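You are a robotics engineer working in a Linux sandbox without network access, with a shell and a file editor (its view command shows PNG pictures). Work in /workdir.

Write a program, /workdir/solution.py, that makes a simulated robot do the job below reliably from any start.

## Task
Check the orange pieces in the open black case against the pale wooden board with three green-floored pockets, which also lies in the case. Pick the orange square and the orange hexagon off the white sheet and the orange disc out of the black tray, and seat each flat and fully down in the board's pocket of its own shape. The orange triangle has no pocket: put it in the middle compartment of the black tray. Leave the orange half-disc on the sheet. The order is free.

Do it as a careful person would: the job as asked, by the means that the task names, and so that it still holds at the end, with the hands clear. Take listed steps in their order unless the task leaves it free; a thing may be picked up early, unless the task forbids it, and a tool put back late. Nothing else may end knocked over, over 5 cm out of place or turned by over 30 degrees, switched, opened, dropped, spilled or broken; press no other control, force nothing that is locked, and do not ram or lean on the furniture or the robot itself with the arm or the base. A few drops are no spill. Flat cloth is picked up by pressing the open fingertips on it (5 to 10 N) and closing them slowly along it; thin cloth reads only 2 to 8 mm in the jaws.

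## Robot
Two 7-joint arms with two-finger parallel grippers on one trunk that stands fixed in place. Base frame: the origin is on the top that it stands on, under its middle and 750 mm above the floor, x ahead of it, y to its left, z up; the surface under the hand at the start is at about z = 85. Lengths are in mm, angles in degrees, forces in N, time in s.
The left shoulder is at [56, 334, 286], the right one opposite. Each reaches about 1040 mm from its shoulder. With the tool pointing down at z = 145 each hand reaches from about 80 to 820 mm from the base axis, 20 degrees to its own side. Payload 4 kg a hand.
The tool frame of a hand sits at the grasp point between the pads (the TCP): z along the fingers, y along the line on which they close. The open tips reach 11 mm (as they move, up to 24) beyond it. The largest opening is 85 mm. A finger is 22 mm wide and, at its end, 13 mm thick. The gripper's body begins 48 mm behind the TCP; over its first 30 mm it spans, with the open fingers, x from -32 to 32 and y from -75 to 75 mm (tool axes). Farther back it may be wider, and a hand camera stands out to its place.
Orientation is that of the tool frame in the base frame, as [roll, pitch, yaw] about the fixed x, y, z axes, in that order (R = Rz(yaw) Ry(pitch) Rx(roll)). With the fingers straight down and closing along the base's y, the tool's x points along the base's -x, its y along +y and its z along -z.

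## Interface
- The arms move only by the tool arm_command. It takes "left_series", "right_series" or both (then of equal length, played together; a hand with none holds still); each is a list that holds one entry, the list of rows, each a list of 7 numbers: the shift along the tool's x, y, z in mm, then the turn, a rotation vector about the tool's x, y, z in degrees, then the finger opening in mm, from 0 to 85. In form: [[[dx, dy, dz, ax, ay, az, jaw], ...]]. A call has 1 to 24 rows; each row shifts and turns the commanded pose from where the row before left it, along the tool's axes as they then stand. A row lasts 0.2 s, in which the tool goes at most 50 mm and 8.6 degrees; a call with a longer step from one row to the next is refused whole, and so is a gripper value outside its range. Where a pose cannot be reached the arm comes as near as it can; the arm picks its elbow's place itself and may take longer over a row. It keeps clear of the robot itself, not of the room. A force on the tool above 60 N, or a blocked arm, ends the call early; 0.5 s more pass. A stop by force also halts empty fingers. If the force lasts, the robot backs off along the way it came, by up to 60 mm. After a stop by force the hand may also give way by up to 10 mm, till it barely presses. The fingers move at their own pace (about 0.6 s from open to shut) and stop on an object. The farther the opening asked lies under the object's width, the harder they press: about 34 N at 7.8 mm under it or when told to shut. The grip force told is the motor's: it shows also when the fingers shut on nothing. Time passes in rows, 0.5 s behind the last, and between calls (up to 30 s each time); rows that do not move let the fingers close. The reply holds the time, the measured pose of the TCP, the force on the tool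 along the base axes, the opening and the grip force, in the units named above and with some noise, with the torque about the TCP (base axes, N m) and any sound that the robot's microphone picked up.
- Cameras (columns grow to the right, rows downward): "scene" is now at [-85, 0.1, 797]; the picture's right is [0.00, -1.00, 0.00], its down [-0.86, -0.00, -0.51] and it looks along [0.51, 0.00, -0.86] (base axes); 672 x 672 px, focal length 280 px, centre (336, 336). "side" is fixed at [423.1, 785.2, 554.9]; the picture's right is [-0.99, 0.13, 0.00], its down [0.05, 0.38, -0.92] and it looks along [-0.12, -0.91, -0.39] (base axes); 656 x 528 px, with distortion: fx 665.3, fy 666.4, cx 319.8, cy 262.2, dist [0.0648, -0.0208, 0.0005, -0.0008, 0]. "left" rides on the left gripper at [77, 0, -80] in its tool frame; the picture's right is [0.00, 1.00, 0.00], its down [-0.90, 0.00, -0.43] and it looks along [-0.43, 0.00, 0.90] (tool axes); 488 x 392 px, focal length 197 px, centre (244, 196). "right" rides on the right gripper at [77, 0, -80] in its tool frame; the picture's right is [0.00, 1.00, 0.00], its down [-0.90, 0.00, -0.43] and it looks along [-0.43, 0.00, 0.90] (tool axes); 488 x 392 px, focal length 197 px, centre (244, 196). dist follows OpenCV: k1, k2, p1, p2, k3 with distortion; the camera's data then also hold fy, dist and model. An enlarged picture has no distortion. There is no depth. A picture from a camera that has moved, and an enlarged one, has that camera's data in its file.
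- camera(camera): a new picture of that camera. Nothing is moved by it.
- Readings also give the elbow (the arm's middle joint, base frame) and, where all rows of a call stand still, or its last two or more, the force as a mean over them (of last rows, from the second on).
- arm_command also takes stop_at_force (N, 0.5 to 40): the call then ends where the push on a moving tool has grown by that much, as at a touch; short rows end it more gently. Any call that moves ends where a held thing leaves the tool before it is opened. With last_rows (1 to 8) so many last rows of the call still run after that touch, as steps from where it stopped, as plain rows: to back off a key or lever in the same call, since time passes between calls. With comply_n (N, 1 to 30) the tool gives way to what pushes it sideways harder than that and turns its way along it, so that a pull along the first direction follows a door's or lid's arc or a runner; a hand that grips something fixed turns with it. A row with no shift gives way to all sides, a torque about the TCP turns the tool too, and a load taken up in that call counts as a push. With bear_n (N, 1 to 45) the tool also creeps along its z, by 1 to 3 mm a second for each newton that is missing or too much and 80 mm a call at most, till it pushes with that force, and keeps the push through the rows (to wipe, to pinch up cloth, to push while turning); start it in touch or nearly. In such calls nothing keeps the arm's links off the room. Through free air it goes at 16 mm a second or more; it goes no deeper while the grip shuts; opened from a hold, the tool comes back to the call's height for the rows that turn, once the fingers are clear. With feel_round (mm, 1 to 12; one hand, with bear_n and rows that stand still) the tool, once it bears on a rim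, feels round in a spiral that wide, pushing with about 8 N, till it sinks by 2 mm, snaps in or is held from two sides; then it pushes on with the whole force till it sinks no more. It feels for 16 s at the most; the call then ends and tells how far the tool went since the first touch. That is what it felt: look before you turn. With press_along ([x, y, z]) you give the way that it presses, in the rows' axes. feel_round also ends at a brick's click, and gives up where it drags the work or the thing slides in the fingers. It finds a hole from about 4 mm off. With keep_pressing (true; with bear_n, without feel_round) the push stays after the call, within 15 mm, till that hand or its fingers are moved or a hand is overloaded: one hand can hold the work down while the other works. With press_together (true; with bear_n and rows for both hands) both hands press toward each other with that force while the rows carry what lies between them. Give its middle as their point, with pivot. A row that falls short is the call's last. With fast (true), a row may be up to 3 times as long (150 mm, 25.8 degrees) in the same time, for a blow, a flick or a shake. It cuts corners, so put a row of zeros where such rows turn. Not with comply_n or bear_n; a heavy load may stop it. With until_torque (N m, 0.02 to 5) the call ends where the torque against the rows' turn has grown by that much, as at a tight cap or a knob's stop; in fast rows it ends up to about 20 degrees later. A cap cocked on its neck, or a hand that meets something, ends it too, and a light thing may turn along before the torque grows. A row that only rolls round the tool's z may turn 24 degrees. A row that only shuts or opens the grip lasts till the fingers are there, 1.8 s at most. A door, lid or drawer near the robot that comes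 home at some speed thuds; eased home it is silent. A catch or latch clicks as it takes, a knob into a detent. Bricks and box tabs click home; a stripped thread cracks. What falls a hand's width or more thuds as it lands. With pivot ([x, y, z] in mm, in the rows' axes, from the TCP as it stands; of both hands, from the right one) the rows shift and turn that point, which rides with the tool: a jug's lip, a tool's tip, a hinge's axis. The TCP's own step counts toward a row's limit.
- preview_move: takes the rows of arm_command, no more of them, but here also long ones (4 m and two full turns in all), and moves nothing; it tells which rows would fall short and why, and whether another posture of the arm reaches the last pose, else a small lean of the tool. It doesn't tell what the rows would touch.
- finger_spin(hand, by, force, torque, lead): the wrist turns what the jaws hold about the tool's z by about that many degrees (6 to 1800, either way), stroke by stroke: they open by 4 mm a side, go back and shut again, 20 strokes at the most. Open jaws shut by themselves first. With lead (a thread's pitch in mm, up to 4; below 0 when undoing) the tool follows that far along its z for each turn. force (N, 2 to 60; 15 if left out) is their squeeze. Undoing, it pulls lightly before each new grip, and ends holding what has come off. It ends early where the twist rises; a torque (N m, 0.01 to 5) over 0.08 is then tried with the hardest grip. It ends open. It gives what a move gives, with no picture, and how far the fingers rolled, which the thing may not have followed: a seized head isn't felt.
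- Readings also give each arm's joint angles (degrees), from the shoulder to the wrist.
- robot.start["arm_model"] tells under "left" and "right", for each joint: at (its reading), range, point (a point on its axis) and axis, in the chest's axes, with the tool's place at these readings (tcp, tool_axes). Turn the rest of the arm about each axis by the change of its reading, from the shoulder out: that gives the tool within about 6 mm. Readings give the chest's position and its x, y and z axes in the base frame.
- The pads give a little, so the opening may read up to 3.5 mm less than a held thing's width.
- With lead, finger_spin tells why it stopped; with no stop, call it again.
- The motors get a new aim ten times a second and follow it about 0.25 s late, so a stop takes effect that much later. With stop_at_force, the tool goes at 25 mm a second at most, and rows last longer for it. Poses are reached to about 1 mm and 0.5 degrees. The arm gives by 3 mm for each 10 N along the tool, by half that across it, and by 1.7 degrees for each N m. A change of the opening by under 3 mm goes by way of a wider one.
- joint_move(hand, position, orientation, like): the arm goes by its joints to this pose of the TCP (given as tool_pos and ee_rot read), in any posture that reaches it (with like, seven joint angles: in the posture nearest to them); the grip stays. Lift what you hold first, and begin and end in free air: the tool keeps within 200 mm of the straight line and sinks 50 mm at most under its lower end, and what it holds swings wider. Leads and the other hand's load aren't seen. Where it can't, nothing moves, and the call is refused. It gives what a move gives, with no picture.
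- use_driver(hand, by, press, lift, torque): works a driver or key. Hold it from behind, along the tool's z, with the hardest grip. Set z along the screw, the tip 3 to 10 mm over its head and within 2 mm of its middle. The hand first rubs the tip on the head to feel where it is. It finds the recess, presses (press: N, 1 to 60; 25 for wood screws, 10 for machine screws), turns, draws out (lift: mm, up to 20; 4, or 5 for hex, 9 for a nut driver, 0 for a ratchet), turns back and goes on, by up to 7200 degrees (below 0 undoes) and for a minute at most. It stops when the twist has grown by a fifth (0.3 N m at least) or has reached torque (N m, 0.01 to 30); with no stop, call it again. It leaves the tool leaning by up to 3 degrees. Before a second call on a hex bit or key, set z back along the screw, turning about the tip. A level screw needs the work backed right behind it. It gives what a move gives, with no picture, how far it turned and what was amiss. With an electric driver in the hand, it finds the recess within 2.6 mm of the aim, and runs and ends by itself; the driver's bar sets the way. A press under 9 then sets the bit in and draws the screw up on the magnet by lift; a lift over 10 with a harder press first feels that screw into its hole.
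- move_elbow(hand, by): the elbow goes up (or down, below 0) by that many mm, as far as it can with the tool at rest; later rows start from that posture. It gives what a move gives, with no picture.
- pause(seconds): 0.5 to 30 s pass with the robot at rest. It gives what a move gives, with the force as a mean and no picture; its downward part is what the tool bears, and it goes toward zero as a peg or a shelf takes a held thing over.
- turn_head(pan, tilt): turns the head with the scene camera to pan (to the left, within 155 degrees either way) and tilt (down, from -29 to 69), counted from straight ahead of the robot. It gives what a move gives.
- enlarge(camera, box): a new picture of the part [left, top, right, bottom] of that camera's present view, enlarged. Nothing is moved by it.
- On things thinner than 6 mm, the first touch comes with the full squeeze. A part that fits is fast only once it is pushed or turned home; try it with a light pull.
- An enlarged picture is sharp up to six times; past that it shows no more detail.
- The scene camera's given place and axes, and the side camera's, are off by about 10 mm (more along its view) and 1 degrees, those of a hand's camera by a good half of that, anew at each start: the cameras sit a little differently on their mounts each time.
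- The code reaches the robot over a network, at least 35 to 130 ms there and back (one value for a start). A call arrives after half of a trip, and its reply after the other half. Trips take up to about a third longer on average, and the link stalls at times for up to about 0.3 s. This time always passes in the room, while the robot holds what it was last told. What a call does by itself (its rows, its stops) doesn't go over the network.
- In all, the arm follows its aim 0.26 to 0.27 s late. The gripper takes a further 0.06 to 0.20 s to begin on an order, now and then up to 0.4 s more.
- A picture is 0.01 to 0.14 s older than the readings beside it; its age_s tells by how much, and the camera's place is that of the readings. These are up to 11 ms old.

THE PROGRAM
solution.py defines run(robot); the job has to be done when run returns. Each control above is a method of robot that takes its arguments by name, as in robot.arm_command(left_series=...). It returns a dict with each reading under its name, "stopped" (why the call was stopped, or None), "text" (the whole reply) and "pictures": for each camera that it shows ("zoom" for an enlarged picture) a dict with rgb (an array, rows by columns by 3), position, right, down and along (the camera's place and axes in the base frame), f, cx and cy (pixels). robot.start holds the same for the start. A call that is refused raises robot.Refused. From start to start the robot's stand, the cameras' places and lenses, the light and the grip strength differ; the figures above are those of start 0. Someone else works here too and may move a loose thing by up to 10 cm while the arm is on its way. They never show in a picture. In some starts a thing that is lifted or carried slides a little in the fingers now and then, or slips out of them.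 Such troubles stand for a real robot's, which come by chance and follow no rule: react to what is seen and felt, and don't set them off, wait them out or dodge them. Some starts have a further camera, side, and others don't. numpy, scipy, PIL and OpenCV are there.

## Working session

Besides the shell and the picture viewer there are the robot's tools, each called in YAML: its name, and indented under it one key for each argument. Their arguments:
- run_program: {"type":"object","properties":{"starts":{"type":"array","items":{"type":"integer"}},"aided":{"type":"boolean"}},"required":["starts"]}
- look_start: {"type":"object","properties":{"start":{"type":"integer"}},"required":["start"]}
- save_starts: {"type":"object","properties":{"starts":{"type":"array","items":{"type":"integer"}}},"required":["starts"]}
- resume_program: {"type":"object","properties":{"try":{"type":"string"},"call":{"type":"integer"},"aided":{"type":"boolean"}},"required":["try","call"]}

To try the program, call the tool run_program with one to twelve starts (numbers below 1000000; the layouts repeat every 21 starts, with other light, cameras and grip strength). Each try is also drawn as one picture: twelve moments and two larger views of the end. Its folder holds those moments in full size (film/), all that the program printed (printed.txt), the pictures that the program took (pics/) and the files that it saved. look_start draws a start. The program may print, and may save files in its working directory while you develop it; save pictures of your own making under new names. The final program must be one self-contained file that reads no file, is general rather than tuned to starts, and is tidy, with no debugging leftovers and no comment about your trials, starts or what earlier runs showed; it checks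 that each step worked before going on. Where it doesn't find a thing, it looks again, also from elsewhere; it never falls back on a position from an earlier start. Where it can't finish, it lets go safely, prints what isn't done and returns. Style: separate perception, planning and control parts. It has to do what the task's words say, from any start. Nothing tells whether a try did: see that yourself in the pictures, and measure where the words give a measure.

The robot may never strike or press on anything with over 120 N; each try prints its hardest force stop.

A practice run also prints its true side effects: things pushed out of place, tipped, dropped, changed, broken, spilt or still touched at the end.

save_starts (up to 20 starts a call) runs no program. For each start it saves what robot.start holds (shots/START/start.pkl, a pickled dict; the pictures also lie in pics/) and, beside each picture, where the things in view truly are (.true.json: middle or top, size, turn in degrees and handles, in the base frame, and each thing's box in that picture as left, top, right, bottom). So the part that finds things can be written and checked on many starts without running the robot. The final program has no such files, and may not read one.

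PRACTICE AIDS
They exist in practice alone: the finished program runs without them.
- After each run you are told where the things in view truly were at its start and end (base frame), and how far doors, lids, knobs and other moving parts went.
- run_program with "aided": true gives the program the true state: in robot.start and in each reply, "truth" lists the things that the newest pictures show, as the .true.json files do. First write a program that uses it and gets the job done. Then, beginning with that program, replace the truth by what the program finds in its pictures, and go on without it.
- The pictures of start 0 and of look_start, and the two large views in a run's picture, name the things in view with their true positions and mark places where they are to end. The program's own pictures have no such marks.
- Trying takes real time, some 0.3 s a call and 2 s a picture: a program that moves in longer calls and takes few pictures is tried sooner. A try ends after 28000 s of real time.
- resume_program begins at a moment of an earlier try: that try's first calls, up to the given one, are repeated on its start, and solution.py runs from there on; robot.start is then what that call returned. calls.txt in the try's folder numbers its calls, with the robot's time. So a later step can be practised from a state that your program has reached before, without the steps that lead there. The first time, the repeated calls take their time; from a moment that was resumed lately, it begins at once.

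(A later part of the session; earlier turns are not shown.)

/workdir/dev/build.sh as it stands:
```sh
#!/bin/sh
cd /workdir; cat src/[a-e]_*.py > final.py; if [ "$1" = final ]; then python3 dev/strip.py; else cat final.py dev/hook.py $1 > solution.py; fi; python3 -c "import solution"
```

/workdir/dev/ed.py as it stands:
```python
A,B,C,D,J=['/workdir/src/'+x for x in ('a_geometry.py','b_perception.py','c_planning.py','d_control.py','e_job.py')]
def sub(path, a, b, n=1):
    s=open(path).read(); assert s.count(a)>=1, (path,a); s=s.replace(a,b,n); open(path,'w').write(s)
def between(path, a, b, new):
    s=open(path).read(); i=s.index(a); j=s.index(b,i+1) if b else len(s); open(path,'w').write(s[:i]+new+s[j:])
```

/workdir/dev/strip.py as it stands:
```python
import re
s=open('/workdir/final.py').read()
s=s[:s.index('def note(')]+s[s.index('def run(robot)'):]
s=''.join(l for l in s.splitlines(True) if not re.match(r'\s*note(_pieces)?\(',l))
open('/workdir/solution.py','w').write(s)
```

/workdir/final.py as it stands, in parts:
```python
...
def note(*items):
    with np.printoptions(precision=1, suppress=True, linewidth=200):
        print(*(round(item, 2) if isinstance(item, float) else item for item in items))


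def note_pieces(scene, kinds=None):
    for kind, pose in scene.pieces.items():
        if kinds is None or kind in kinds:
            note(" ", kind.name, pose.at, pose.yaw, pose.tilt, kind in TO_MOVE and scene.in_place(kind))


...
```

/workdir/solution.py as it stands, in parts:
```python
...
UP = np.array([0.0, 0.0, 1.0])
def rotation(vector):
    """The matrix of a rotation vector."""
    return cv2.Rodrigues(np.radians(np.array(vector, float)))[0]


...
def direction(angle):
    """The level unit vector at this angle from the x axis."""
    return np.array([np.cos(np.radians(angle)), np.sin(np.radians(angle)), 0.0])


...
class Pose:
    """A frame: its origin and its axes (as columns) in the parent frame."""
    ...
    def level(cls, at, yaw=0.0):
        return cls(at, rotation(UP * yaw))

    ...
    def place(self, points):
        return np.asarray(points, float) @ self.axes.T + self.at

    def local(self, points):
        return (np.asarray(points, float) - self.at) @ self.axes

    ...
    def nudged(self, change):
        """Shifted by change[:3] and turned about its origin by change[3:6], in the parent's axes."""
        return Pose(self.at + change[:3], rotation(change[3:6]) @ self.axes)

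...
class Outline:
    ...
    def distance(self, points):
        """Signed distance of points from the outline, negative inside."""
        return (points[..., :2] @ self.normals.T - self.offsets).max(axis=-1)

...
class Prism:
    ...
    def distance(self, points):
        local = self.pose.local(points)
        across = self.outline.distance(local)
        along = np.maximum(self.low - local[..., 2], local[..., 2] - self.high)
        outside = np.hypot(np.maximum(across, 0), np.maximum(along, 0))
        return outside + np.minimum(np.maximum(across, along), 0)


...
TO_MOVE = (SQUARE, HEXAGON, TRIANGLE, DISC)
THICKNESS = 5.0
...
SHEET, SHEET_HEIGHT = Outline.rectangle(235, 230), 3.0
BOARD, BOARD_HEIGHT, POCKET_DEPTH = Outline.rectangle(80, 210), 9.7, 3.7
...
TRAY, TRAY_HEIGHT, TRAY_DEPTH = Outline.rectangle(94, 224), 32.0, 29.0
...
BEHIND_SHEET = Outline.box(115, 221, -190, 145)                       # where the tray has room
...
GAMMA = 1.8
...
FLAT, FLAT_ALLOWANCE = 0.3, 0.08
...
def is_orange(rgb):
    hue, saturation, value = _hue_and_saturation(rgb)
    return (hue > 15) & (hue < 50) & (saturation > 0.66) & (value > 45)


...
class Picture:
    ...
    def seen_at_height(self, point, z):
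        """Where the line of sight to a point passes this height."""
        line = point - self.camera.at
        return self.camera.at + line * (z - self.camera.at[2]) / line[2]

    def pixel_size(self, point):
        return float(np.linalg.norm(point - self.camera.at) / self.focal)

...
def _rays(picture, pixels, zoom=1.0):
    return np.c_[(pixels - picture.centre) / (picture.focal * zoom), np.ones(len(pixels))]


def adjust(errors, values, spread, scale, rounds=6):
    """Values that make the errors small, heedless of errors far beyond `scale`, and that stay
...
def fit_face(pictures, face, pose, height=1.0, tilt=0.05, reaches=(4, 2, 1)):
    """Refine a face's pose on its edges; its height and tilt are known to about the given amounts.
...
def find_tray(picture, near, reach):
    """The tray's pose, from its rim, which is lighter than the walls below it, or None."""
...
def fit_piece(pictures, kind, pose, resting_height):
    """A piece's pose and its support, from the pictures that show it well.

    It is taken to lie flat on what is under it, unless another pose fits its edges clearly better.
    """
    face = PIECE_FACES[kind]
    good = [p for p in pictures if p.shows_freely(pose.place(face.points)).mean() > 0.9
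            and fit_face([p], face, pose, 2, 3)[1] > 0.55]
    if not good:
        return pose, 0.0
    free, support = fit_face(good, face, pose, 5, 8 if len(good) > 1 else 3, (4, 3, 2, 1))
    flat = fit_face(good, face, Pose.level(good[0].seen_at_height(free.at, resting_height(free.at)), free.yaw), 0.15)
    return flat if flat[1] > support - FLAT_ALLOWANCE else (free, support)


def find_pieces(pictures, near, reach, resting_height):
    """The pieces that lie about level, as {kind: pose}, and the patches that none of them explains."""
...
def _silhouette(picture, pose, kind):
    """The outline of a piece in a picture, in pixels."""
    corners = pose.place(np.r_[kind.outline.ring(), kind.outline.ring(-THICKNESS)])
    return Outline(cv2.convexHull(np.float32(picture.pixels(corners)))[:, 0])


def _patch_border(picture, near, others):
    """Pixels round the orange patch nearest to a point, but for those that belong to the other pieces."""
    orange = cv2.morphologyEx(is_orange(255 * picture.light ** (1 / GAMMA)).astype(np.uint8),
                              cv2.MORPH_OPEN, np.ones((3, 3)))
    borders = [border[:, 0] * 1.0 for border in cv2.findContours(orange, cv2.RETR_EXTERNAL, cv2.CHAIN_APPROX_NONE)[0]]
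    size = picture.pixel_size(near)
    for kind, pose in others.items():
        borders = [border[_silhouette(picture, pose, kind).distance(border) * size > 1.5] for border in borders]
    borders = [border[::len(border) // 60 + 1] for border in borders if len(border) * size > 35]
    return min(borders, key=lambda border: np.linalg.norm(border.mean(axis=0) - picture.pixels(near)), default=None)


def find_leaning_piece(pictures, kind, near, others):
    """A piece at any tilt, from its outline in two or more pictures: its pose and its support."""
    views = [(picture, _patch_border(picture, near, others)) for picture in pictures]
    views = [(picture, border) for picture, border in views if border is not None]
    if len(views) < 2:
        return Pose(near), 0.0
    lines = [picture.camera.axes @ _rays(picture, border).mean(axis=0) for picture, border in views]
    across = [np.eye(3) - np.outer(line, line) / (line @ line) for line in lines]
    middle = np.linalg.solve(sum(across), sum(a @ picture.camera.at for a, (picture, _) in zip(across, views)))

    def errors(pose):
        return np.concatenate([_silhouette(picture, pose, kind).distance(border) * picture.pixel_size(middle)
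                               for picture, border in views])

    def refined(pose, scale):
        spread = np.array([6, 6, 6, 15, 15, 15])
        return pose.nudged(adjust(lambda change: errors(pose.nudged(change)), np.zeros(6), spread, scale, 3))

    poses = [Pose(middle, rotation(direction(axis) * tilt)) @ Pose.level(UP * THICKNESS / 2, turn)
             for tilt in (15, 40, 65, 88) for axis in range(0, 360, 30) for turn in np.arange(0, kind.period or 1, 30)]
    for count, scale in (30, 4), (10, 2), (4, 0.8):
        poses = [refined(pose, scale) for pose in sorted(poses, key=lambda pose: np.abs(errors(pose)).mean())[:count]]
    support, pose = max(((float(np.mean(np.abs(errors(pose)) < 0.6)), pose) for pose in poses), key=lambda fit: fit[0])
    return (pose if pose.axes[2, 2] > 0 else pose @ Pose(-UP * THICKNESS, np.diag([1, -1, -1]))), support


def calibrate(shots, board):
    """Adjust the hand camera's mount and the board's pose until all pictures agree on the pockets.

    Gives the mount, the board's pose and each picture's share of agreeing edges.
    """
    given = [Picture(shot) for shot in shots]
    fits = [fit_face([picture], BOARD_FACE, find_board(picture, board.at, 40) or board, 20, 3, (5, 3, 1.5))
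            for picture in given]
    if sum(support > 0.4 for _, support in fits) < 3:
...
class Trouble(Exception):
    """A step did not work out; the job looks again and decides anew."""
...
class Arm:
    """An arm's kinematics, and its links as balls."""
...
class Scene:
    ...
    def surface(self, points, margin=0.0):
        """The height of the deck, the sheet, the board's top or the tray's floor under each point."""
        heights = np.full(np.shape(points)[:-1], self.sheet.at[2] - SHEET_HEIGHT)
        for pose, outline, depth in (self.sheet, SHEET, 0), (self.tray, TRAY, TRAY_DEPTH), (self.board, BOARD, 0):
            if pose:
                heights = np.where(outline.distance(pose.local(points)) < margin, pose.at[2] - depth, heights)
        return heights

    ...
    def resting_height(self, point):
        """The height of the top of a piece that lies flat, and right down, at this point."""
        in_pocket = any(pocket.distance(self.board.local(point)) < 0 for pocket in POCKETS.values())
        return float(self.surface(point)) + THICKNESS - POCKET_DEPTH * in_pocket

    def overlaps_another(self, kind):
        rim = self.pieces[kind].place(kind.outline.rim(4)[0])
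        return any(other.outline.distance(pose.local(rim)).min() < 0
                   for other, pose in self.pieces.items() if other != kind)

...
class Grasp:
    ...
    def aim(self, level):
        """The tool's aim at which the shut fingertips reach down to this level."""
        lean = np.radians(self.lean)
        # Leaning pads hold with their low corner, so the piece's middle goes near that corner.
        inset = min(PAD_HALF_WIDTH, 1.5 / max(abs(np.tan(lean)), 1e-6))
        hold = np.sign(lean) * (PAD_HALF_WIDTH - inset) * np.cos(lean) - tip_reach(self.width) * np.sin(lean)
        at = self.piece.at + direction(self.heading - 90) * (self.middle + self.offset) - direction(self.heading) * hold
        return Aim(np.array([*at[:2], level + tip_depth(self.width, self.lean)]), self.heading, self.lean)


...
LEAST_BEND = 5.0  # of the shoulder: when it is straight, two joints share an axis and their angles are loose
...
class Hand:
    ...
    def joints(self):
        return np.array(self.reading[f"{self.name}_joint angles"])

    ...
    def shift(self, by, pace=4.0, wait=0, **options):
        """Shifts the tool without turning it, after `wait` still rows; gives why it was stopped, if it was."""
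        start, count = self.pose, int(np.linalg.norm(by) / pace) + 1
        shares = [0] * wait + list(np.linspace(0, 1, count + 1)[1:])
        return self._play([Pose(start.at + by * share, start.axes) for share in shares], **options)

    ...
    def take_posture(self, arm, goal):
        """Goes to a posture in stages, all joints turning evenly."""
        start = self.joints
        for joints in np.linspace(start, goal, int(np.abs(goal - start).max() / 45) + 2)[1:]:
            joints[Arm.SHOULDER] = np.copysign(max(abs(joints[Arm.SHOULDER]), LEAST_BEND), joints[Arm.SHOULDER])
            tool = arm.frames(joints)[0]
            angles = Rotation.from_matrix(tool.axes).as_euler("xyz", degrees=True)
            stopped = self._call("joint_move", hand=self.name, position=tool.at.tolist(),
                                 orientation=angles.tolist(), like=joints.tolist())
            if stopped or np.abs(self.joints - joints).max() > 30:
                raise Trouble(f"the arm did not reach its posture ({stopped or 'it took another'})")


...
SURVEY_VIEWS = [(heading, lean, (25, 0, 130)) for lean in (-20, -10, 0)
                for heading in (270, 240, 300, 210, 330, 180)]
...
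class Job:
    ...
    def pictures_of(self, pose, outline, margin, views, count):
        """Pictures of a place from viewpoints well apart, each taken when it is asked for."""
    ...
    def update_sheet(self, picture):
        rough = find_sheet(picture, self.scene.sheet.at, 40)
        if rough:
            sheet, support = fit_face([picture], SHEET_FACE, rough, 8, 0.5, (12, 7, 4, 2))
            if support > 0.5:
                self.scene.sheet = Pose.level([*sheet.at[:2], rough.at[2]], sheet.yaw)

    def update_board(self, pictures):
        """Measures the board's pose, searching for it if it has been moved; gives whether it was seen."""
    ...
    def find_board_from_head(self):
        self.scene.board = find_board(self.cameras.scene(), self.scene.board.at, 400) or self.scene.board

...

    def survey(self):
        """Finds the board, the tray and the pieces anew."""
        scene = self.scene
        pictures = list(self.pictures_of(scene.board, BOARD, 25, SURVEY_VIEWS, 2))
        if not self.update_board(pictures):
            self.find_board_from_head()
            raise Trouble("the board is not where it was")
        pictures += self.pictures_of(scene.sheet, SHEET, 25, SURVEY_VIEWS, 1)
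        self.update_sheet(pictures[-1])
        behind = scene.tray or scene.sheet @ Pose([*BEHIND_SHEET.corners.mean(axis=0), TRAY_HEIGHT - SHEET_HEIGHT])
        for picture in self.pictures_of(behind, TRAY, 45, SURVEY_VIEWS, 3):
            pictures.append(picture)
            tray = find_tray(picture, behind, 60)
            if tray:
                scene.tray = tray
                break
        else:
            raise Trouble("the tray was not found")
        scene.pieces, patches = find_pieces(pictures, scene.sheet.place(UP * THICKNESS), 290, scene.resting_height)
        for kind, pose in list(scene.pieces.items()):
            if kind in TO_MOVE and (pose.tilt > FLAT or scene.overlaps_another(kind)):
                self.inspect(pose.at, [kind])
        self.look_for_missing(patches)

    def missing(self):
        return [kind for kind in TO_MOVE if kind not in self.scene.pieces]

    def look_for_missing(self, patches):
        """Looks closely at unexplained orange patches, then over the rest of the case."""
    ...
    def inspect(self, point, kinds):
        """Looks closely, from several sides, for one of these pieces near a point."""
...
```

```bash
cd /workdir && python3 - <<'E'
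import sys; sys.path.insert(0,'/workdir/dev')
from ed import *
sub(B,'''    flat = fit_face(good, face, Pose.level(good[0].seen_at_height(free.at, resting_height(free.at)), free.yaw), 0.15)
''','''    resting = good[0].seen_at_height(free.at, resting_height(free.at))
    flat = fit_face(good, face, Pose.level(resting, free.yaw), 0.15)
''')
between(B,'def _patch_border','def calibrate','''def _patch_border(picture, near, others):
    """Pixels round the orange patch nearest to a point, but for those that belong to the other pieces."""
    orange = is_orange(255 * picture.light ** (1 / GAMMA)).astype(np.uint8)
    orange = cv2.morphologyEx(orange, cv2.MORPH_OPEN, np.ones((3, 3)))
    size, aim, borders = picture.pixel_size(near), picture.pixels(near), []
    for contour in cv2.findContours(orange, cv2.RETR_EXTERNAL, cv2.CHAIN_APPROX_NONE)[0]:
        border = contour[:, 0].astype(float)
        for kind, pose in others.items():
            border = border[_silhouette(picture, pose, kind).distance(border) * size > 1.5]
        if len(border) * size > 35:
            borders.append(border[::len(border) // 60 + 1])
    return min(borders, key=lambda border: np.linalg.norm(border.mean(axis=0) - aim), default=None)


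def _triangulate(views):
    """The point nearest to the lines of sight through the middles of the pictures' pixels."""
    matrix, sums = np.zeros((3, 3)), np.zeros(3)
    for picture, pixels in views:
        line = picture.camera.axes @ _rays(picture, pixels).mean(axis=0)
        across = np.eye(3) - np.outer(line, line) / (line @ line)
        matrix, sums = matrix + across, sums + across @ picture.camera.at
    return np.linalg.lstsq(matrix, sums, rcond=None)[0]


def find_leaning_piece(pictures, kind, near, others):
    """A piece at any tilt, from its outline in two or more pictures: its pose and its support."""
    views = [(picture, _patch_border(picture, near, others)) for picture in pictures]
    views = [(picture, border) for picture, border in views if border is not None]
    middle = _triangulate(views)
    if len(views) < 2 or np.linalg.norm(middle - near) > 70:
        return Pose(near), 0.0

    def errors(pose):
        return np.concatenate([_silhouette(picture, pose, kind).distance(border) * picture.pixel_size(middle)
                               for picture, border in views])

    def refined(pose, scale):
        spread = np.array([6, 6, 6, 15, 15, 15])
        return pose.nudged(adjust(lambda change: errors(pose.nudged(change)), np.zeros(6), spread, scale, 3))

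    def support(pose):
        return float(np.mean(np.abs(errors(pose)) < 0.6))

    poses = [Pose(middle, rotation(direction(axis) * tilt)) @ Pose.level(UP * THICKNESS / 2, turn)
             for tilt in (15, 40, 65, 88) for axis in range(0, 360, 30)
             for turn in np.arange(0, kind.period or 1, 30)]
    for count, scale in (30, 4), (10, 2), (4, 0.8):
        poses.sort(key=lambda pose: np.abs(errors(pose)).mean())
        poses = [refined(pose, scale) for pose in poses[:count]]
    best = max(poses, key=support)
    upper_face = best if best.axes[2, 2] > 0 else best @ Pose(-UP * THICKNESS, np.diag([1, -1, -1]))
    return upper_face, support(best)


''')
between(C,'        for pose, outline, depth in (self.sheet','        return heights','''        layers = (self.sheet, SHEET, 0), (self.tray, TRAY, TRAY_DEPTH), (self.board, BOARD, 0)
        for pose, outline, depth in layers:
            if pose:
                heights = np.where(outline.distance(pose.local(points)) < margin, pose.at[2] - depth, heights)
''')
sub(C,'''        at = self.piece.at + direction(self.heading - 90) * (self.middle + self.offset) - direction(self.heading) * hold
''','''        aside = direction(self.heading - 90) * (self.middle + self.offset)
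        at = self.piece.at + aside - direction(self.heading) * hold
''')
sub(D,'"""Shifts the tool without turning it, after `wait` still rows; gives why it was stopped, if it was."""','"""Shifts the tool without turning it, after `wait` still rows; gives the reason of any stop."""')
sub(D,'''            joints[Arm.SHOULDER] = np.copysign(max(abs(joints[Arm.SHOULDER]), LEAST_BEND), joints[Arm.SHOULDER])
''','''            bend = joints[Arm.SHOULDER]
            joints[Arm.SHOULDER] = np.copysign(max(abs(bend), LEAST_BEND), bend)
''')
between(J,'    def survey(self):','    def missing','''    def update_tray(self):
        """Finds the tray behind the sheet; gives the pictures that this took."""
        scene, pictures = self.scene, []
        middle = Pose([*BEHIND_SHEET.corners.mean(axis=0), TRAY_HEIGHT - SHEET_HEIGHT])
        expected = scene.tray or scene.sheet @ middle
        for picture in self.pictures_of(expected, TRAY, 45, SURVEY_VIEWS, 3):
            pictures.append(picture)
            tray = find_tray(picture, expected, 60 if len(pictures) == 1 else 110)
            if tray:
                scene.tray = tray
                note("tray", tray.at, tray.yaw)
                return pictures
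        raise Trouble("the tray was not found")

    def survey(self):
        """Finds the board, the sheet, the tray and the pieces anew."""
        scene = self.scene
        pictures = list(self.pictures_of(scene.board, BOARD, 25, SURVEY_VIEWS, 2))
        if not pictures or not self.update_board(pictures):
            self.find_board_from_head()
            raise Trouble("the board was not seen where it was")
        pictures += self.pictures_of(scene.sheet, SHEET, 25, SURVEY_VIEWS, 1)
        self.update_sheet(pictures[-1])
        pictures += self.update_tray()
        middle = scene.sheet.place(UP * THICKNESS)
        scene.pieces, patches = find_pieces(pictures, middle, 290, scene.resting_height)
        note_pieces(scene)
        for kind, pose in list(scene.pieces.items()):
            if kind in TO_MOVE and (pose.tilt > FLAT or scene.overlaps_another(kind)):
                self.inspect(pose.at, [kind])
        self.look_for_missing(patches)

''')
E
sh dev/build.sh final; awk 'length>110 {print FILENAME": "FNR": "length": "$0}' solution.py; python3 dev/t21.py | grep -v "^01" | cut -c1-70; sed -n '/^# The job/,$p' solution.py | sed -n '1,400p' | sed -n '/def look_for_missing/,/def look_at(/p'
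```

```text
     hexagon 0.51 [583.8  -3.7 123.2] [-9.8 -0.8  1.9] 79 0.4
     triangle 0.47 [575.3  -5.6 108.7] [ 9.  -4.3  1.2] 83 0.4
     triangle 0.42 [568.6   7.4 107.4] [8.8 4.6 0.7] 86 0.4
     hexagon 0.64 [580.7  64.7  99. ] [10.   0.5  0.7] 86 0.4
     triangle 0.69 [579.3  69.7 106.7] [10.  -0.   0.5] 87 0.4
     disc 0.53 [580.5  64.6  98.4] [10.   0.3  0.8] 86 0.5
     hexagon 0.79 [543.  113.6 110.3] [10.   0.3  0.1] 90 0.4
     disc 0.87 [542.9 113.2 109.4] [10.   0.3  0. ] 90 0.5
     hexagon 0.79 [542.9 113.8 110. ] [-10.   -0.3   0. ] 90 0.7
     disc 0.94 [542.9 113.3 109.8] [-10.   -0.3   0. ] 90 0.8
     hexagon 0.96 [280.2  10.3  94.5] [ 2.7 -0.7  9.6] 16 0.5
     hexagon 0.74 [337.2 -42.2  91.7] [-1.2  0.4  9.9] 7 0.5
    def look_for_missing(self, patches):
        """Looks closely at unexplained orange patches, then over the rest of the case."""
        scene, seen = self.scene, []
        for place in None, *SEARCH_AREAS:
            if place and self.missing():
                area = scene.sheet @ Pose((*place, THICKNESS))
                patches = [middle for picture in self.pictures_of(area, SHEET, 60, SURVEY_VIEWS, 1)
                           for middle, _ in orange_patches(picture, area.at, 200)]
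            for middle in filter(scene.in_case, patches):
                known = seen + [pose.at for pose in scene.pieces.values()]
                if self.missing() and all(level_distance(middle, other) > 18 for other in known):
                    seen.append(middle)
                    self.inspect(middle, self.missing())

    def inspect(self, point, kinds):
        """Looks closely, from several sides, for one of these pieces near a point."""
        pictures = list(self.pictures_of(Pose(point), SQUARE.outline, 25, CLOSE_VIEWS, 3))
        level = find_pieces(pictures, point, 50, self.scene.resting_height)[0]
        found = {kind: level[kind] for kind in kinds if kind in level}
        if not found:
            others = {kind: pose for kind, pose in (self.scene.pieces | level).items() if kind not in kinds}
            fits = {kind: find_leaning_piece(pictures, kind, point, others) for kind in kinds}
            kind = max(fits, key=lambda kind: fits[kind][1])
            found = {kind: fits[kind][0]} if fits[kind][1] > 0.4 else {}
        self.scene.pieces.update(found)

    def look_at(self, kind, pose, height, tilt):
```

```bash
cd /workdir && sh dev/build.sh final && wc -l solution.py && python3 -c "import solution" && ls runs | tail -5 && md5sum solution.py
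```

```text
1877 solution.py
014_start8
015_start3
015_start4
015_start7
015_start8
8a27d70ff0dd2608cb6eaf8fe776232f  solution.py
```

```bash
cd /workdir && sed -n 1,520p solution.py
```

```text
"""Sort the orange pieces of a vision-trainer case with the left arm.

The square, the hexagon and the disc go into the pockets of the wooden board, the triangle goes
into the middle compartment of the tray, and the half-disc stays on the sheet.

The parts of the program: geometry, the equipment's dimensions, perception, planning, control,
and the job that ties them together. Lengths are in mm, angles in degrees, forces in N.
"""
import functools
import heapq
import itertools
from dataclasses import dataclass, field, replace

import cv2
import numpy as np
from scipy.spatial.transform import Rotation

# ==================================================================================================
# Geometry
# ==================================================================================================

UP = np.array([0.0, 0.0, 1.0])


def rotation(vector):
    """The matrix of a rotation vector."""
    return cv2.Rodrigues(np.radians(np.array(vector, float)))[0]


def rotation_vector(matrix):
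    return Rotation.from_matrix(matrix).as_rotvec(degrees=True)


def direction(angle):
    """The level unit vector at this angle from the x axis."""
    return np.array([np.cos(np.radians(angle)), np.sin(np.radians(angle)), 0.0])


def wrap(angle, period=360.0):
    return (angle + period / 2) % period - period / 2


def level_distance(a, b):
    return float(np.hypot(a[0] - b[0], a[1] - b[1]))


class Pose:
    """A frame: its origin and its axes (as columns) in the parent frame."""

    def __init__(self, at, axes=np.eye(3)):
        self.at = np.array(at, float)
        self.axes = np.array(axes, float)

    @classmethod
    def level(cls, at, yaw=0.0):
        return cls(at, rotation(UP * yaw))

    @property
    def yaw(self):
        return float(np.degrees(np.arctan2(self.axes[1, 0], self.axes[0, 0])))

    @property
    def tilt(self):
        return float(np.degrees(np.arccos(np.clip(abs(self.axes[2, 2]), 0, 1))))

    def place(self, points):
        return np.asarray(points, float) @ self.axes.T + self.at

    def local(self, points):
        return (np.asarray(points, float) - self.at) @ self.axes

    def inverse(self):
        return Pose(-self.at @ self.axes, self.axes.T)

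    def nudged(self, change):
        """Shifted by change[:3] and turned about its origin by change[3:6], in the parent's axes."""
        return Pose(self.at + change[:3], rotation(change[3:6]) @ self.axes)

    def __matmul__(self, other):
        return Pose(self.place(other.at), self.axes @ other.axes)


class Outline:
    """A convex polygon, given by its corners in anticlockwise order."""

    def __init__(self, corners):
        self.corners = np.array(corners, float)
        self.sides = np.roll(self.corners, -1, axis=0) - self.corners
        self.lengths = np.linalg.norm(self.sides, axis=1)
        self.normals = self.sides[:, ::-1] * [1, -1] / self.lengths[:, None]
        self.offsets = (self.normals * self.corners).sum(axis=1)
        self.radius = float(np.linalg.norm(self.corners, axis=1).max())

    @classmethod
    def regular(cls, count, apothem):
        """A regular polygon with one side facing along x."""
        angles = (np.arange(count) + 0.5) * 2 * np.pi / count
        return cls(np.c_[np.cos(angles), np.sin(angles)] * apothem / np.cos(np.pi / count))

    @classmethod
    def box(cls, x0, x1, y0, y1):
        return cls([(x0, y0), (x1, y0), (x1, y1), (x0, y1)])

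    @classmethod
    def rectangle(cls, length, width):
        return cls.box(-length / 2, length / 2, -width / 2, width / 2)

    @classmethod
    def half_round(cls, radius):
        angles = np.linspace(-np.pi / 2, np.pi / 2, 25)
        return cls(np.c_[np.cos(angles) - 0.5, np.sin(angles)] * radius)

    def shifted(self, x, y):
        return Outline(self.corners + [x, y])

    def frame(self, margin):
        """The corners (z = 0) of a box round the outline."""
        low, high = self.corners.min(axis=0) - margin, self.corners.max(axis=0) + margin
        return np.array([(x, y, 0) for x in (low[0], high[0]) for y in (low[1], high[1])])

    def distance(self, points):
        """Signed distance of points from the outline, negative inside."""
        return (points[..., :2] @ self.normals.T - self.offsets).max(axis=-1)

    def ring(self, z=0.0):
        """The corners as points at this height."""
        return np.c_[self.corners, np.full(len(self.corners), z)]

    def rim(self, spacing):
        """Points along the outline (z = 0) with their outward normals, clear of sharp corners."""
        points, normals = [], []
        for corner, side, length, normal in zip(self.corners, self.sides, self.lengths, self.normals):
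            count = max(1, round((length - 6) / spacing))
            margin = 3 / length if count > 1 else 0.5
            for share in np.linspace(margin, 1 - margin, count):
                points.append([*(corner + share * side), 0])
                normals.append([*normal, 0])
        return np.array(points), np.array(normals)


@dataclass
class Prism:
    """A solid: an outline drawn out from z = low to z = high in its own frame."""
    pose: Pose
    outline: Outline
    low: float
    high: float

    @classmethod
    def rod(cls, start, end, radius):
        span = np.subtract(end, start)
        length = np.linalg.norm(span)
        axes = Rotation.align_vectors([span / length], [UP])[0].as_matrix()
        return cls(Pose(start, axes), Outline.regular(12, radius), 0.0, length)

    def carried_by(self, frame):
        return replace(self, pose=frame @ self.pose)

    def distance(self, points):
        local = self.pose.local(points)
        across = self.outline.distance(local)
        along = np.maximum(self.low - local[..., 2], local[..., 2] - self.high)
        outside = np.hypot(np.maximum(across, 0), np.maximum(along, 0))
        return outside + np.minimum(np.maximum(across, along), 0)


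# ==================================================================================================
# The equipment: shapes and sizes. Where each thing lies comes from the pictures.
# ==================================================================================================

@dataclass(frozen=True)
class Kind:
    """A kind of piece. It looks the same after a turn by `period` (0: after any turn)."""
    name: str
    outline: Outline = field(compare=False)
    period: float
    pocket: Outline = field(default=None, compare=False)
    pocket_y: float = 0.0


SQUARE = Kind("square", Outline.regular(4, 20.5), 90, Outline.regular(4, 22.45), 70)
DISC = Kind("disc", Outline.regular(48, 20.5), 0, Outline.regular(48, 22.4), 0)
HEXAGON = Kind("hexagon", Outline.regular(6, 19.0), 60, Outline.regular(6, 20.8), -70)
TRIANGLE = Kind("triangle", Outline.regular(3, 10.55), 120)
HALF_DISC = Kind("half-disc", Outline.half_round(21.5), 360)
KINDS = (SQUARE, HEXAGON, DISC, TRIANGLE, HALF_DISC)
TO_MOVE = (SQUARE, HEXAGON, TRIANGLE, DISC)
THICKNESS = 5.0

# The frame of a piece, the board, the sheet or the tray lies in the middle of its top.
DECK_Z = 85.0
SHEET, SHEET_HEIGHT = Outline.rectangle(235, 230), 3.0
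BOARD, BOARD_HEIGHT, POCKET_DEPTH = Outline.rectangle(80, 210), 9.7, 3.7
POCKETS = {kind: kind.pocket.shifted(0, kind.pocket_y) for kind in KINDS if kind.pocket}
TRAY, TRAY_HEIGHT, TRAY_DEPTH = Outline.rectangle(94, 224), 32.0, 29.0
COMPARTMENTS = [Outline.rectangle(88, 71.4).shifted(0, y) for y in (-73.8, 0, 73.8)]
TRAY_WALLS = ([Outline.rectangle(3, 224).shifted(x, 0) for x in (-45.5, 45.5)]
              + [Outline.rectangle(94, 2.6).shifted(0, y) for y in (-110.7, -36.9, 36.9, 110.7)])


def _upright(outline, low, high):
    return Prism(Pose((0, 0, 0)), outline, low, high)


def _column(x, y, radius, low, high):
    return _upright(Outline.regular(16, radius).shifted(x, y), low, high)


# The fixed parts of the case, in the frame of the sheet.
CASE_INSIDE = Outline.box(-214, 221, -190, 360)
BEHIND_SHEET = Outline.box(115, 221, -190, 145)                       # where the tray has room
_CABLE = [(60, -25, 429), (60, -31, 404), (50, -47, 346), (44, -57, 322), (36, -80, 292),
          (28, -112, 263), (5, -140, 230)]
TALL_PARTS = [
    _column(0, 0, 46, 393, 410),                                      # ring light
    _column(0, 0, 16, 385, 393),                                      # lens
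    _upright(Outline.box(-30, 60, -28, 28), 410, 500),                # camera
    _upright(Outline.box(-15, 15, -150, 0), 394, 480),                # its brackets
    _column(0, -150, 25, -3, 480),                                    # post, with foot and clamp
    _column(22, -173, 25, 250, 330),                                  # dimmer
    *(Prism.rod(a, b, 4) for a, b in zip(_CABLE, _CABLE[1:])),        # the camera's cable
    Prism(Pose((230, 0, 19), rotation((0, 14, 0))), Outline.box(8, 80, -195, 365), -20, 450),  # lid
    *(Prism(Pose((230, 0, 19), rotation((0, 14, 0))), Outline.box(0, 80, *span), low, 450)
      for span, low in (((-195, -170), -20), ((340, 365), -20), ((-195, 365), 425))),  # its rim
]
LOW_PARTS = [
    _upright(Outline.box(-235, -214, -205, 375), -90, 20),            # walls
    _upright(Outline.box(221, 250, -205, 375), -90, 31),
    _upright(Outline.box(-235, 250, -205, -188), -90, 20),
    _upright(Outline.box(-235, 250, 358, 375), -90, 20),
    _upright(Outline.box(90, 192, 143, 295), -3, 36),                 # controller and its plug
    _upright(Outline.box(-50, 60, 250, 400), -3, 45),                 # leads
    _column(-161, -146, 20, -3, 30),                                  # stop button
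    _upright(Outline.box(10, 221, -190, -128), -3, 45),               # cables of the post
]

PAD_HALF_WIDTH, FINGER_THICKNESS = 11.0, 13.5


def tip_reach(gap):
    """How far the fingertips reach beyond the TCP."""
    return float(np.interp(gap, [0, 32.5, 41.2, 48.4, 55, 70.5, 85.5],
                           [23.9, 23.3, 22.3, 21.2, 19.85, 16.25, 10.7]))


def tip_depth(gap, lean):
    """How far the lowest corner of the fingertips lies below the TCP."""
    lean = np.radians(lean)
    return tip_reach(gap) * np.cos(lean) + PAD_HALF_WIDTH * abs(np.sin(lean))


def _finger_section(gap, back, across):
    """Points on both fingers, this far behind their ends. `across` holds x and the way out from the pad."""
    return np.array([(x, side * (gap / 2 + out * FINGER_THICKNESS), tip_reach(gap) - back)
                     for side in (-1, 1) for x, out in across])


@functools.lru_cache(maxsize=256)
def tip_points(gap):
    """Points round the fingers' ends, in the tool's frame, so close that no wall fits between them."""
    edge = [(x, out) for x in np.linspace(-PAD_HALF_WIDTH, PAD_HALF_WIDTH, 10) for out in (0, 1)]
    ends = [(x, out) for x in (-PAD_HALF_WIDTH, PAD_HALF_WIDTH) for out in np.arange(1, 6) / 6]
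    return _finger_section(gap, 0, edge + ends)


@functools.lru_cache(maxsize=256)
def finger_points(gap):
    """Points all over the fingers, in the tool's frame."""
    sections = [(9, (0, 1)), (19, (0, 1)), (29, (0, 1.2)), (40, (0, 1, 2)), (52, (1, 2.4)), (75, (2.4,))]
    xs = np.linspace(-PAD_HALF_WIDTH, PAD_HALF_WIDTH, 5)
    return np.vstack([tip_points(gap)] + [_finger_section(gap, back, list(itertools.product(xs, outs)))
                                          for back, outs in sections])


# The hand above the fingers, with its cameras, as balls (x, y, z, radius) in the tool's frame.
HAND_BALLS = np.array([*((0, 0, z, 46) for z in range(-95, -290, -35)), (0, -35, -75, 30),
                       (0, 35, -75, 30), (85, 0, -88, 24), (-50, 0, -100, 26), (62, -20, -165, 32),
                       (62, 20, -165, 32)], float)


# ==================================================================================================
# Perception
# ==================================================================================================

GAMMA = 1.8
EDGE_NOISE, EDGE_TOLERANCE = 0.5, 0.45
FLAT, FLAT_ALLOWANCE = 0.3, 0.08


def _hue_and_saturation(rgb):
    hsv = cv2.cvtColor(rgb, cv2.COLOR_RGB2HSV)
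    return hsv[..., 0], hsv[..., 1], hsv[..., 2]


def is_orange(rgb):
    hue, saturation, value = _hue_and_saturation(rgb)
    return (hue > 15) & (hue < 50) & (saturation > 0.66) & (value > 45)


def is_wood(rgb):
    hue, saturation, value = _hue_and_saturation(rgb)
    return (hue > 20) & (hue < 62) & (saturation > 0.17) & (saturation < 0.66) & (value > 55)


def is_white(rgb):
    _, _, value = _hue_and_saturation(rgb)
    return (value > 0.55 * np.percentile(value, 95)) & ~is_wood(rgb)


class Picture:
    """A picture with its camera. `mount` corrects the camera's place, axes and focal length."""

    def __init__(self, shot, mount=np.zeros(7)):
        self.light = cv2.GaussianBlur((shot["rgb"] / np.float32(255)) ** GAMMA, (0, 0), 0.6)
        given = Pose(shot["position"], np.array([shot["right"], shot["down"], shot["along"]]).T)
        self.camera = given @ Pose(mount[:3], rotation(mount[3:6]))
        self.focal = shot["f"] * (1 + mount[6] / 100)
        self.centre = np.array([shot["cx"], shot["cy"]]) - 0.5
        self.size = np.array(self.light.shape[1::-1])
        self.covered = np.zeros(self.light.shape[:2], np.uint8)

    def cover(self, points):
        """Marks the convex body with these corners as being in the way."""
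        cv2.fillConvexPoly(self.covered, cv2.convexHull(np.round(self.pixels(points)).astype(np.int32)), 1)

    def pixels(self, points):
        local = self.camera.local(points)
        return self.centre + self.focal * local[..., :2] / np.maximum(local[..., 2:], 1e-3)

    def seen_at_height(self, point, z):
        """Where the line of sight to a point passes this height."""
        line = point - self.camera.at
        return self.camera.at + line * (z - self.camera.at[2]) / line[2]

    def pixel_size(self, point):
        return float(np.linalg.norm(point - self.camera.at) / self.focal)

    def shows(self, points):
        pixels = self.pixels(points)
        return ((pixels >= 0) & (pixels <= self.size - 1)).all(axis=-1)

    def shows_freely(self, points):
        columns, rows = np.clip(self.pixels(points), 0, self.size - 1).round().astype(int).T
        return self.shows(points) & (self.covered[rows, columns] == 0)

    def colours(self, points):
        """The colours at a 2-D array of points."""
        pixels = np.clip(self.pixels(points), -9, 9999).astype(np.float32)
        return 255 * cv2.remap(self.light, pixels, None, cv2.INTER_LINEAR) ** (1 / GAMMA)


class PlanView:
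    """A picture redrawn true to scale on the xy plane of a frame, out to `reach` from its origin."""

    def __init__(self, picture, plane, reach, step):
        ticks = np.arange(-round(reach / step), round(reach / step) + 1) * step
        self.plane, self.step = plane, step
        self.points = plane.place(np.dstack([*np.meshgrid(ticks, ticks), np.zeros((len(ticks),) * 2)]))
        self.rgb = picture.colours(self.points)
        self.seen = picture.shows(self.points)

    def _best_fit(self, evidence, stencil, distance, radius, yaws):
        """The pose in the plane at which a stencil, drawn from a shape's signed distance, scores highest."""
        half = int(radius / self.step) + 1
        evidence = np.atleast_3d(evidence) * self.seen[..., None]
        evidence = np.pad(evidence.astype(np.float32), [(half, half), (half, half), (0, 0)])
        ticks = np.arange(-half, half + 1) * self.step
        grid = np.stack(np.meshgrid(ticks, ticks), -1)
        best = (None, -np.inf)
        for yaw in yaws:
            weights = stencil(distance(grid @ rotation(UP * yaw)[:2, :2])).astype(np.float32)
            _, score, _, (column, row) = cv2.minMaxLoc(cv2.matchTemplate(evidence, weights, cv2.TM_CCORR))
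            if score > best[1]:
                best = (Pose(self.points[row, column], self.plane.axes @ rotation(UP * yaw)), score)
        return best

    def match_colour(self, colour, distance, radius, bands, yaws):
        """Where a shape has this colour in a band inside its edge and lacks it in a band outside.

        Gives the pose and a score, which is 1 for a perfect fit.
        """
        def stencil(depth):
            inner, outer = (depth <= 0) & (depth > -bands[0]), (depth > 0) & (depth < bands[1])
            return (inner / inner.sum() - outer / outer.sum()) / 2

        return self._best_fit(2.0 * colour(self.rgb) - 1, stencil, distance, radius + bands[1], yaws)

    def match_shade(self, distance, radius, yaws):
        """Where it gets lighter, however faintly, on leaving a shape. Gives the pose and a score."""
        shade = np.log(cv2.GaussianBlur(self.rgb.mean(axis=2), (0, 0), 0.8) + 8)
        rise = np.dstack(np.gradient(shade, self.step))
        rise /= np.linalg.norm(rise, axis=2, keepdims=True) + 0.04

        def stencil(depth):
            band = np.exp(-(depth / self.step) ** 2)
            return np.dstack(np.gradient(depth, self.step)) * (band / band.sum())[..., None]

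        return self._best_fit(rise, stencil, distance, radius + 3, yaws)


@dataclass
class Face:
    """The flat top of a thing: its edges, its colour, and how deep its sides of that colour are."""
    points: np.ndarray
    normals: np.ndarray
    distance: callable
    colour: callable
    channel: tuple
    depth: float = 0.0


def _board_distance(points):
    pockets = np.min([pocket.distance(points) for pocket in POCKETS.values()], axis=0)
    return np.maximum(BOARD.distance(points), -pockets)


def _compartment_distance(points):
    return np.min([compartment.distance(points) for compartment in COMPARTMENTS], axis=0)


def _board_face():
    points, normals = zip(*(pocket.rim(4) for pocket in POCKETS.values()))
    return Face(np.vstack(points), -np.vstack(normals), _board_distance, is_wood, (1, 0, 0))


BOARD_FACE = _board_face()
SHEET_FACE = Face(*SHEET.rim(8), SHEET.distance, is_white, (0, 0, 1))
PIECE_FACES = {kind: Face(*kind.outline.rim(2), kind.outline.distance, is_orange, (1, 0, -1), THICKNESS)
               for kind in KINDS}


def find_edges(picture, face, pose, reach):
    """Pixels at which the face ends, sought within `reach` of where `pose` puts its edges."""
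    sight = pose.local(picture.camera.at) - face.points
    side_widths = np.clip(face.depth * (sight * face.normals).sum(axis=1) / sight[:, 2], 0, 8)
    step = min(reach / 15, picture.pixel_size(pose.at) / 2)
    width = int(max(2.5 * picture.pixel_size(pose.at), 0.5) / step)  # a fall takes a few pixels
    steps = np.arange(-reach - 1, reach + 0.5 + side_widths.max(), step)
    tracks = pose.place(face.points[:, None] + face.normals[:, None] * steps[:, None])
    colours = picture.colours(tracks)
    profile = cv2.blur(colours ** GAMMA @ np.float32(face.channel), (3, 1))
    earlier = profile[:, np.maximum(np.arange(len(steps)) - width, 0)]
    fallen = (profile < 0.78 ** GAMMA * earlier) & (steps < reach + 0.5 + side_widths[:, None])
    first = fallen.argmax(axis=1)
    usable = (picture.shows(tracks).all(axis=1) & picture.shows_freely(pose.place(face.points))
              & (first > 2) & face.colour(colours[:, :4].mean(axis=1, keepdims=True))[:, 0])
    near = np.abs(np.arange(1, len(steps)) - first[:, None]) <= width
    fall = (np.maximum(-np.diff(profile, axis=1), 0) ** 2 * near)[usable]
    middles = (tracks[usable, 1:] + tracks[usable, :-1]) / 2
    return picture.pixels((middles * fall[..., None]).sum(axis=1) / fall.sum(axis=1, keepdims=True))


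def edge_errors(camera, rays, face, pose, bias=0.0):
    """How far from the face's edge each ray (in the camera's axes) passes. Where a side shows,
    the edge that was found may be the side's upper or its lower one."""
    origin, rays = pose.local(camera.at), rays @ camera.axes.T @ pose.axes
    upper = face.distance(origin - rays * origin[2] / rays[:, 2:]) - bias
    if not face.depth:
        return upper
    lower = face.distance(origin - rays * (origin[2] + face.depth) / rays[:, 2:]) - bias
    return np.where((lower < upper) & (np.abs(lower) < np.abs(upper)), lower, upper)


def _rays(picture, pixels, zoom=1.0):
    return np.c_[(pixels - picture.centre) / (picture.focal * zoom), np.ones(len(pixels))]


def adjust(errors, values, spread, scale, rounds=6):
    """Values that make the errors small, heedless of errors far beyond `scale`, and that stay
    within about `spread` of zero where the errors say little."""
    for _ in range(rounds):
        now = errors(values)
        slopes = np.array([errors(values + step) - now for step in np.diag(spread) / 1000]).T * 1000
        weights = 1 / (1 + (now / scale) ** 2) ** 2 / EDGE_NOISE ** 2
        normal = slopes.T * weights @ slopes + np.eye(len(values))
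        values = values - spread * np.linalg.solve(normal, slopes.T * weights @ now + values / spread)
    return values


def fit_face(pictures, face, pose, height=1.0, tilt=0.05, reaches=(4, 2, 1)):
    """Refine a face's pose on its edges; its height and tilt are known to about the given amounts.

    Gives the pose and, as its support, the share of the edges that agree with it.
    """
    spread = np.array([20, 20, height, tilt, tilt, 20, 0.3])
    pixel = [p.pixel_size(pose.at) for p in pictures]
    change, support = np.zeros(7), 0.0
    for reach in reaches:
        rays = [_rays(p, find_edges(p, face, pose.nudged(change), reach)) for p in pictures]
        if sum(map(len, rays)) < 12:
            return pose, 0.0

        def errors(trial):
            """The last value allows for blur, which moves all edges in or out by part of a pixel."""
            moved = pose.nudged(trial)
            return np.concatenate([edge_errors(p.camera, r, face, moved, trial[6] * size)
                                   for p, r, size in zip(pictures, rays, pixel)])

        change = adjust(errors, change, spread, 0.6 * reach)
        in_view = [max(p.shows_freely(pose.nudged(change).place(face.points)).mean(), 0.55) for p in pictures]
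        support = np.sum(np.abs(errors(change)) < EDGE_TOLERANCE) / (len(face.points) * sum(in_view))
    return pose.nudged(change), float(support)


def find_sheet(picture, near, reach):
    """The white sheet's rough pose on the level of `near`, or None. Its frame is also that of the case."""
    view = PlanView(picture, Pose(near), reach + SHEET.radius, 3.0)
    pose, score = view.match_colour(is_white, SHEET.distance, SHEET.radius, (20, 12), np.arange(-44, 45, 2))
    return pose if score > 0.5 else None


def find_board(picture, near, reach):
    """The board's rough pose on the level of `near`, from its colour and its pockets, or None."""
    view = PlanView(picture, Pose(near), reach + BOARD.radius, 3.0)
    pose, score = view.match_colour(is_wood, BOARD.distance, BOARD.radius, (14, 8), np.arange(-90, 90, 4))
    if score < 0.35:
        return None
    yaws = np.add.outer([0, 180], np.arange(-3, 4, 1.5)).ravel()
    view = PlanView(picture, pose, BOARD.radius + 10, 1.5)
    return view.match_colour(is_wood, _board_distance, BOARD.radius, (5, 5), yaws)[0]
```

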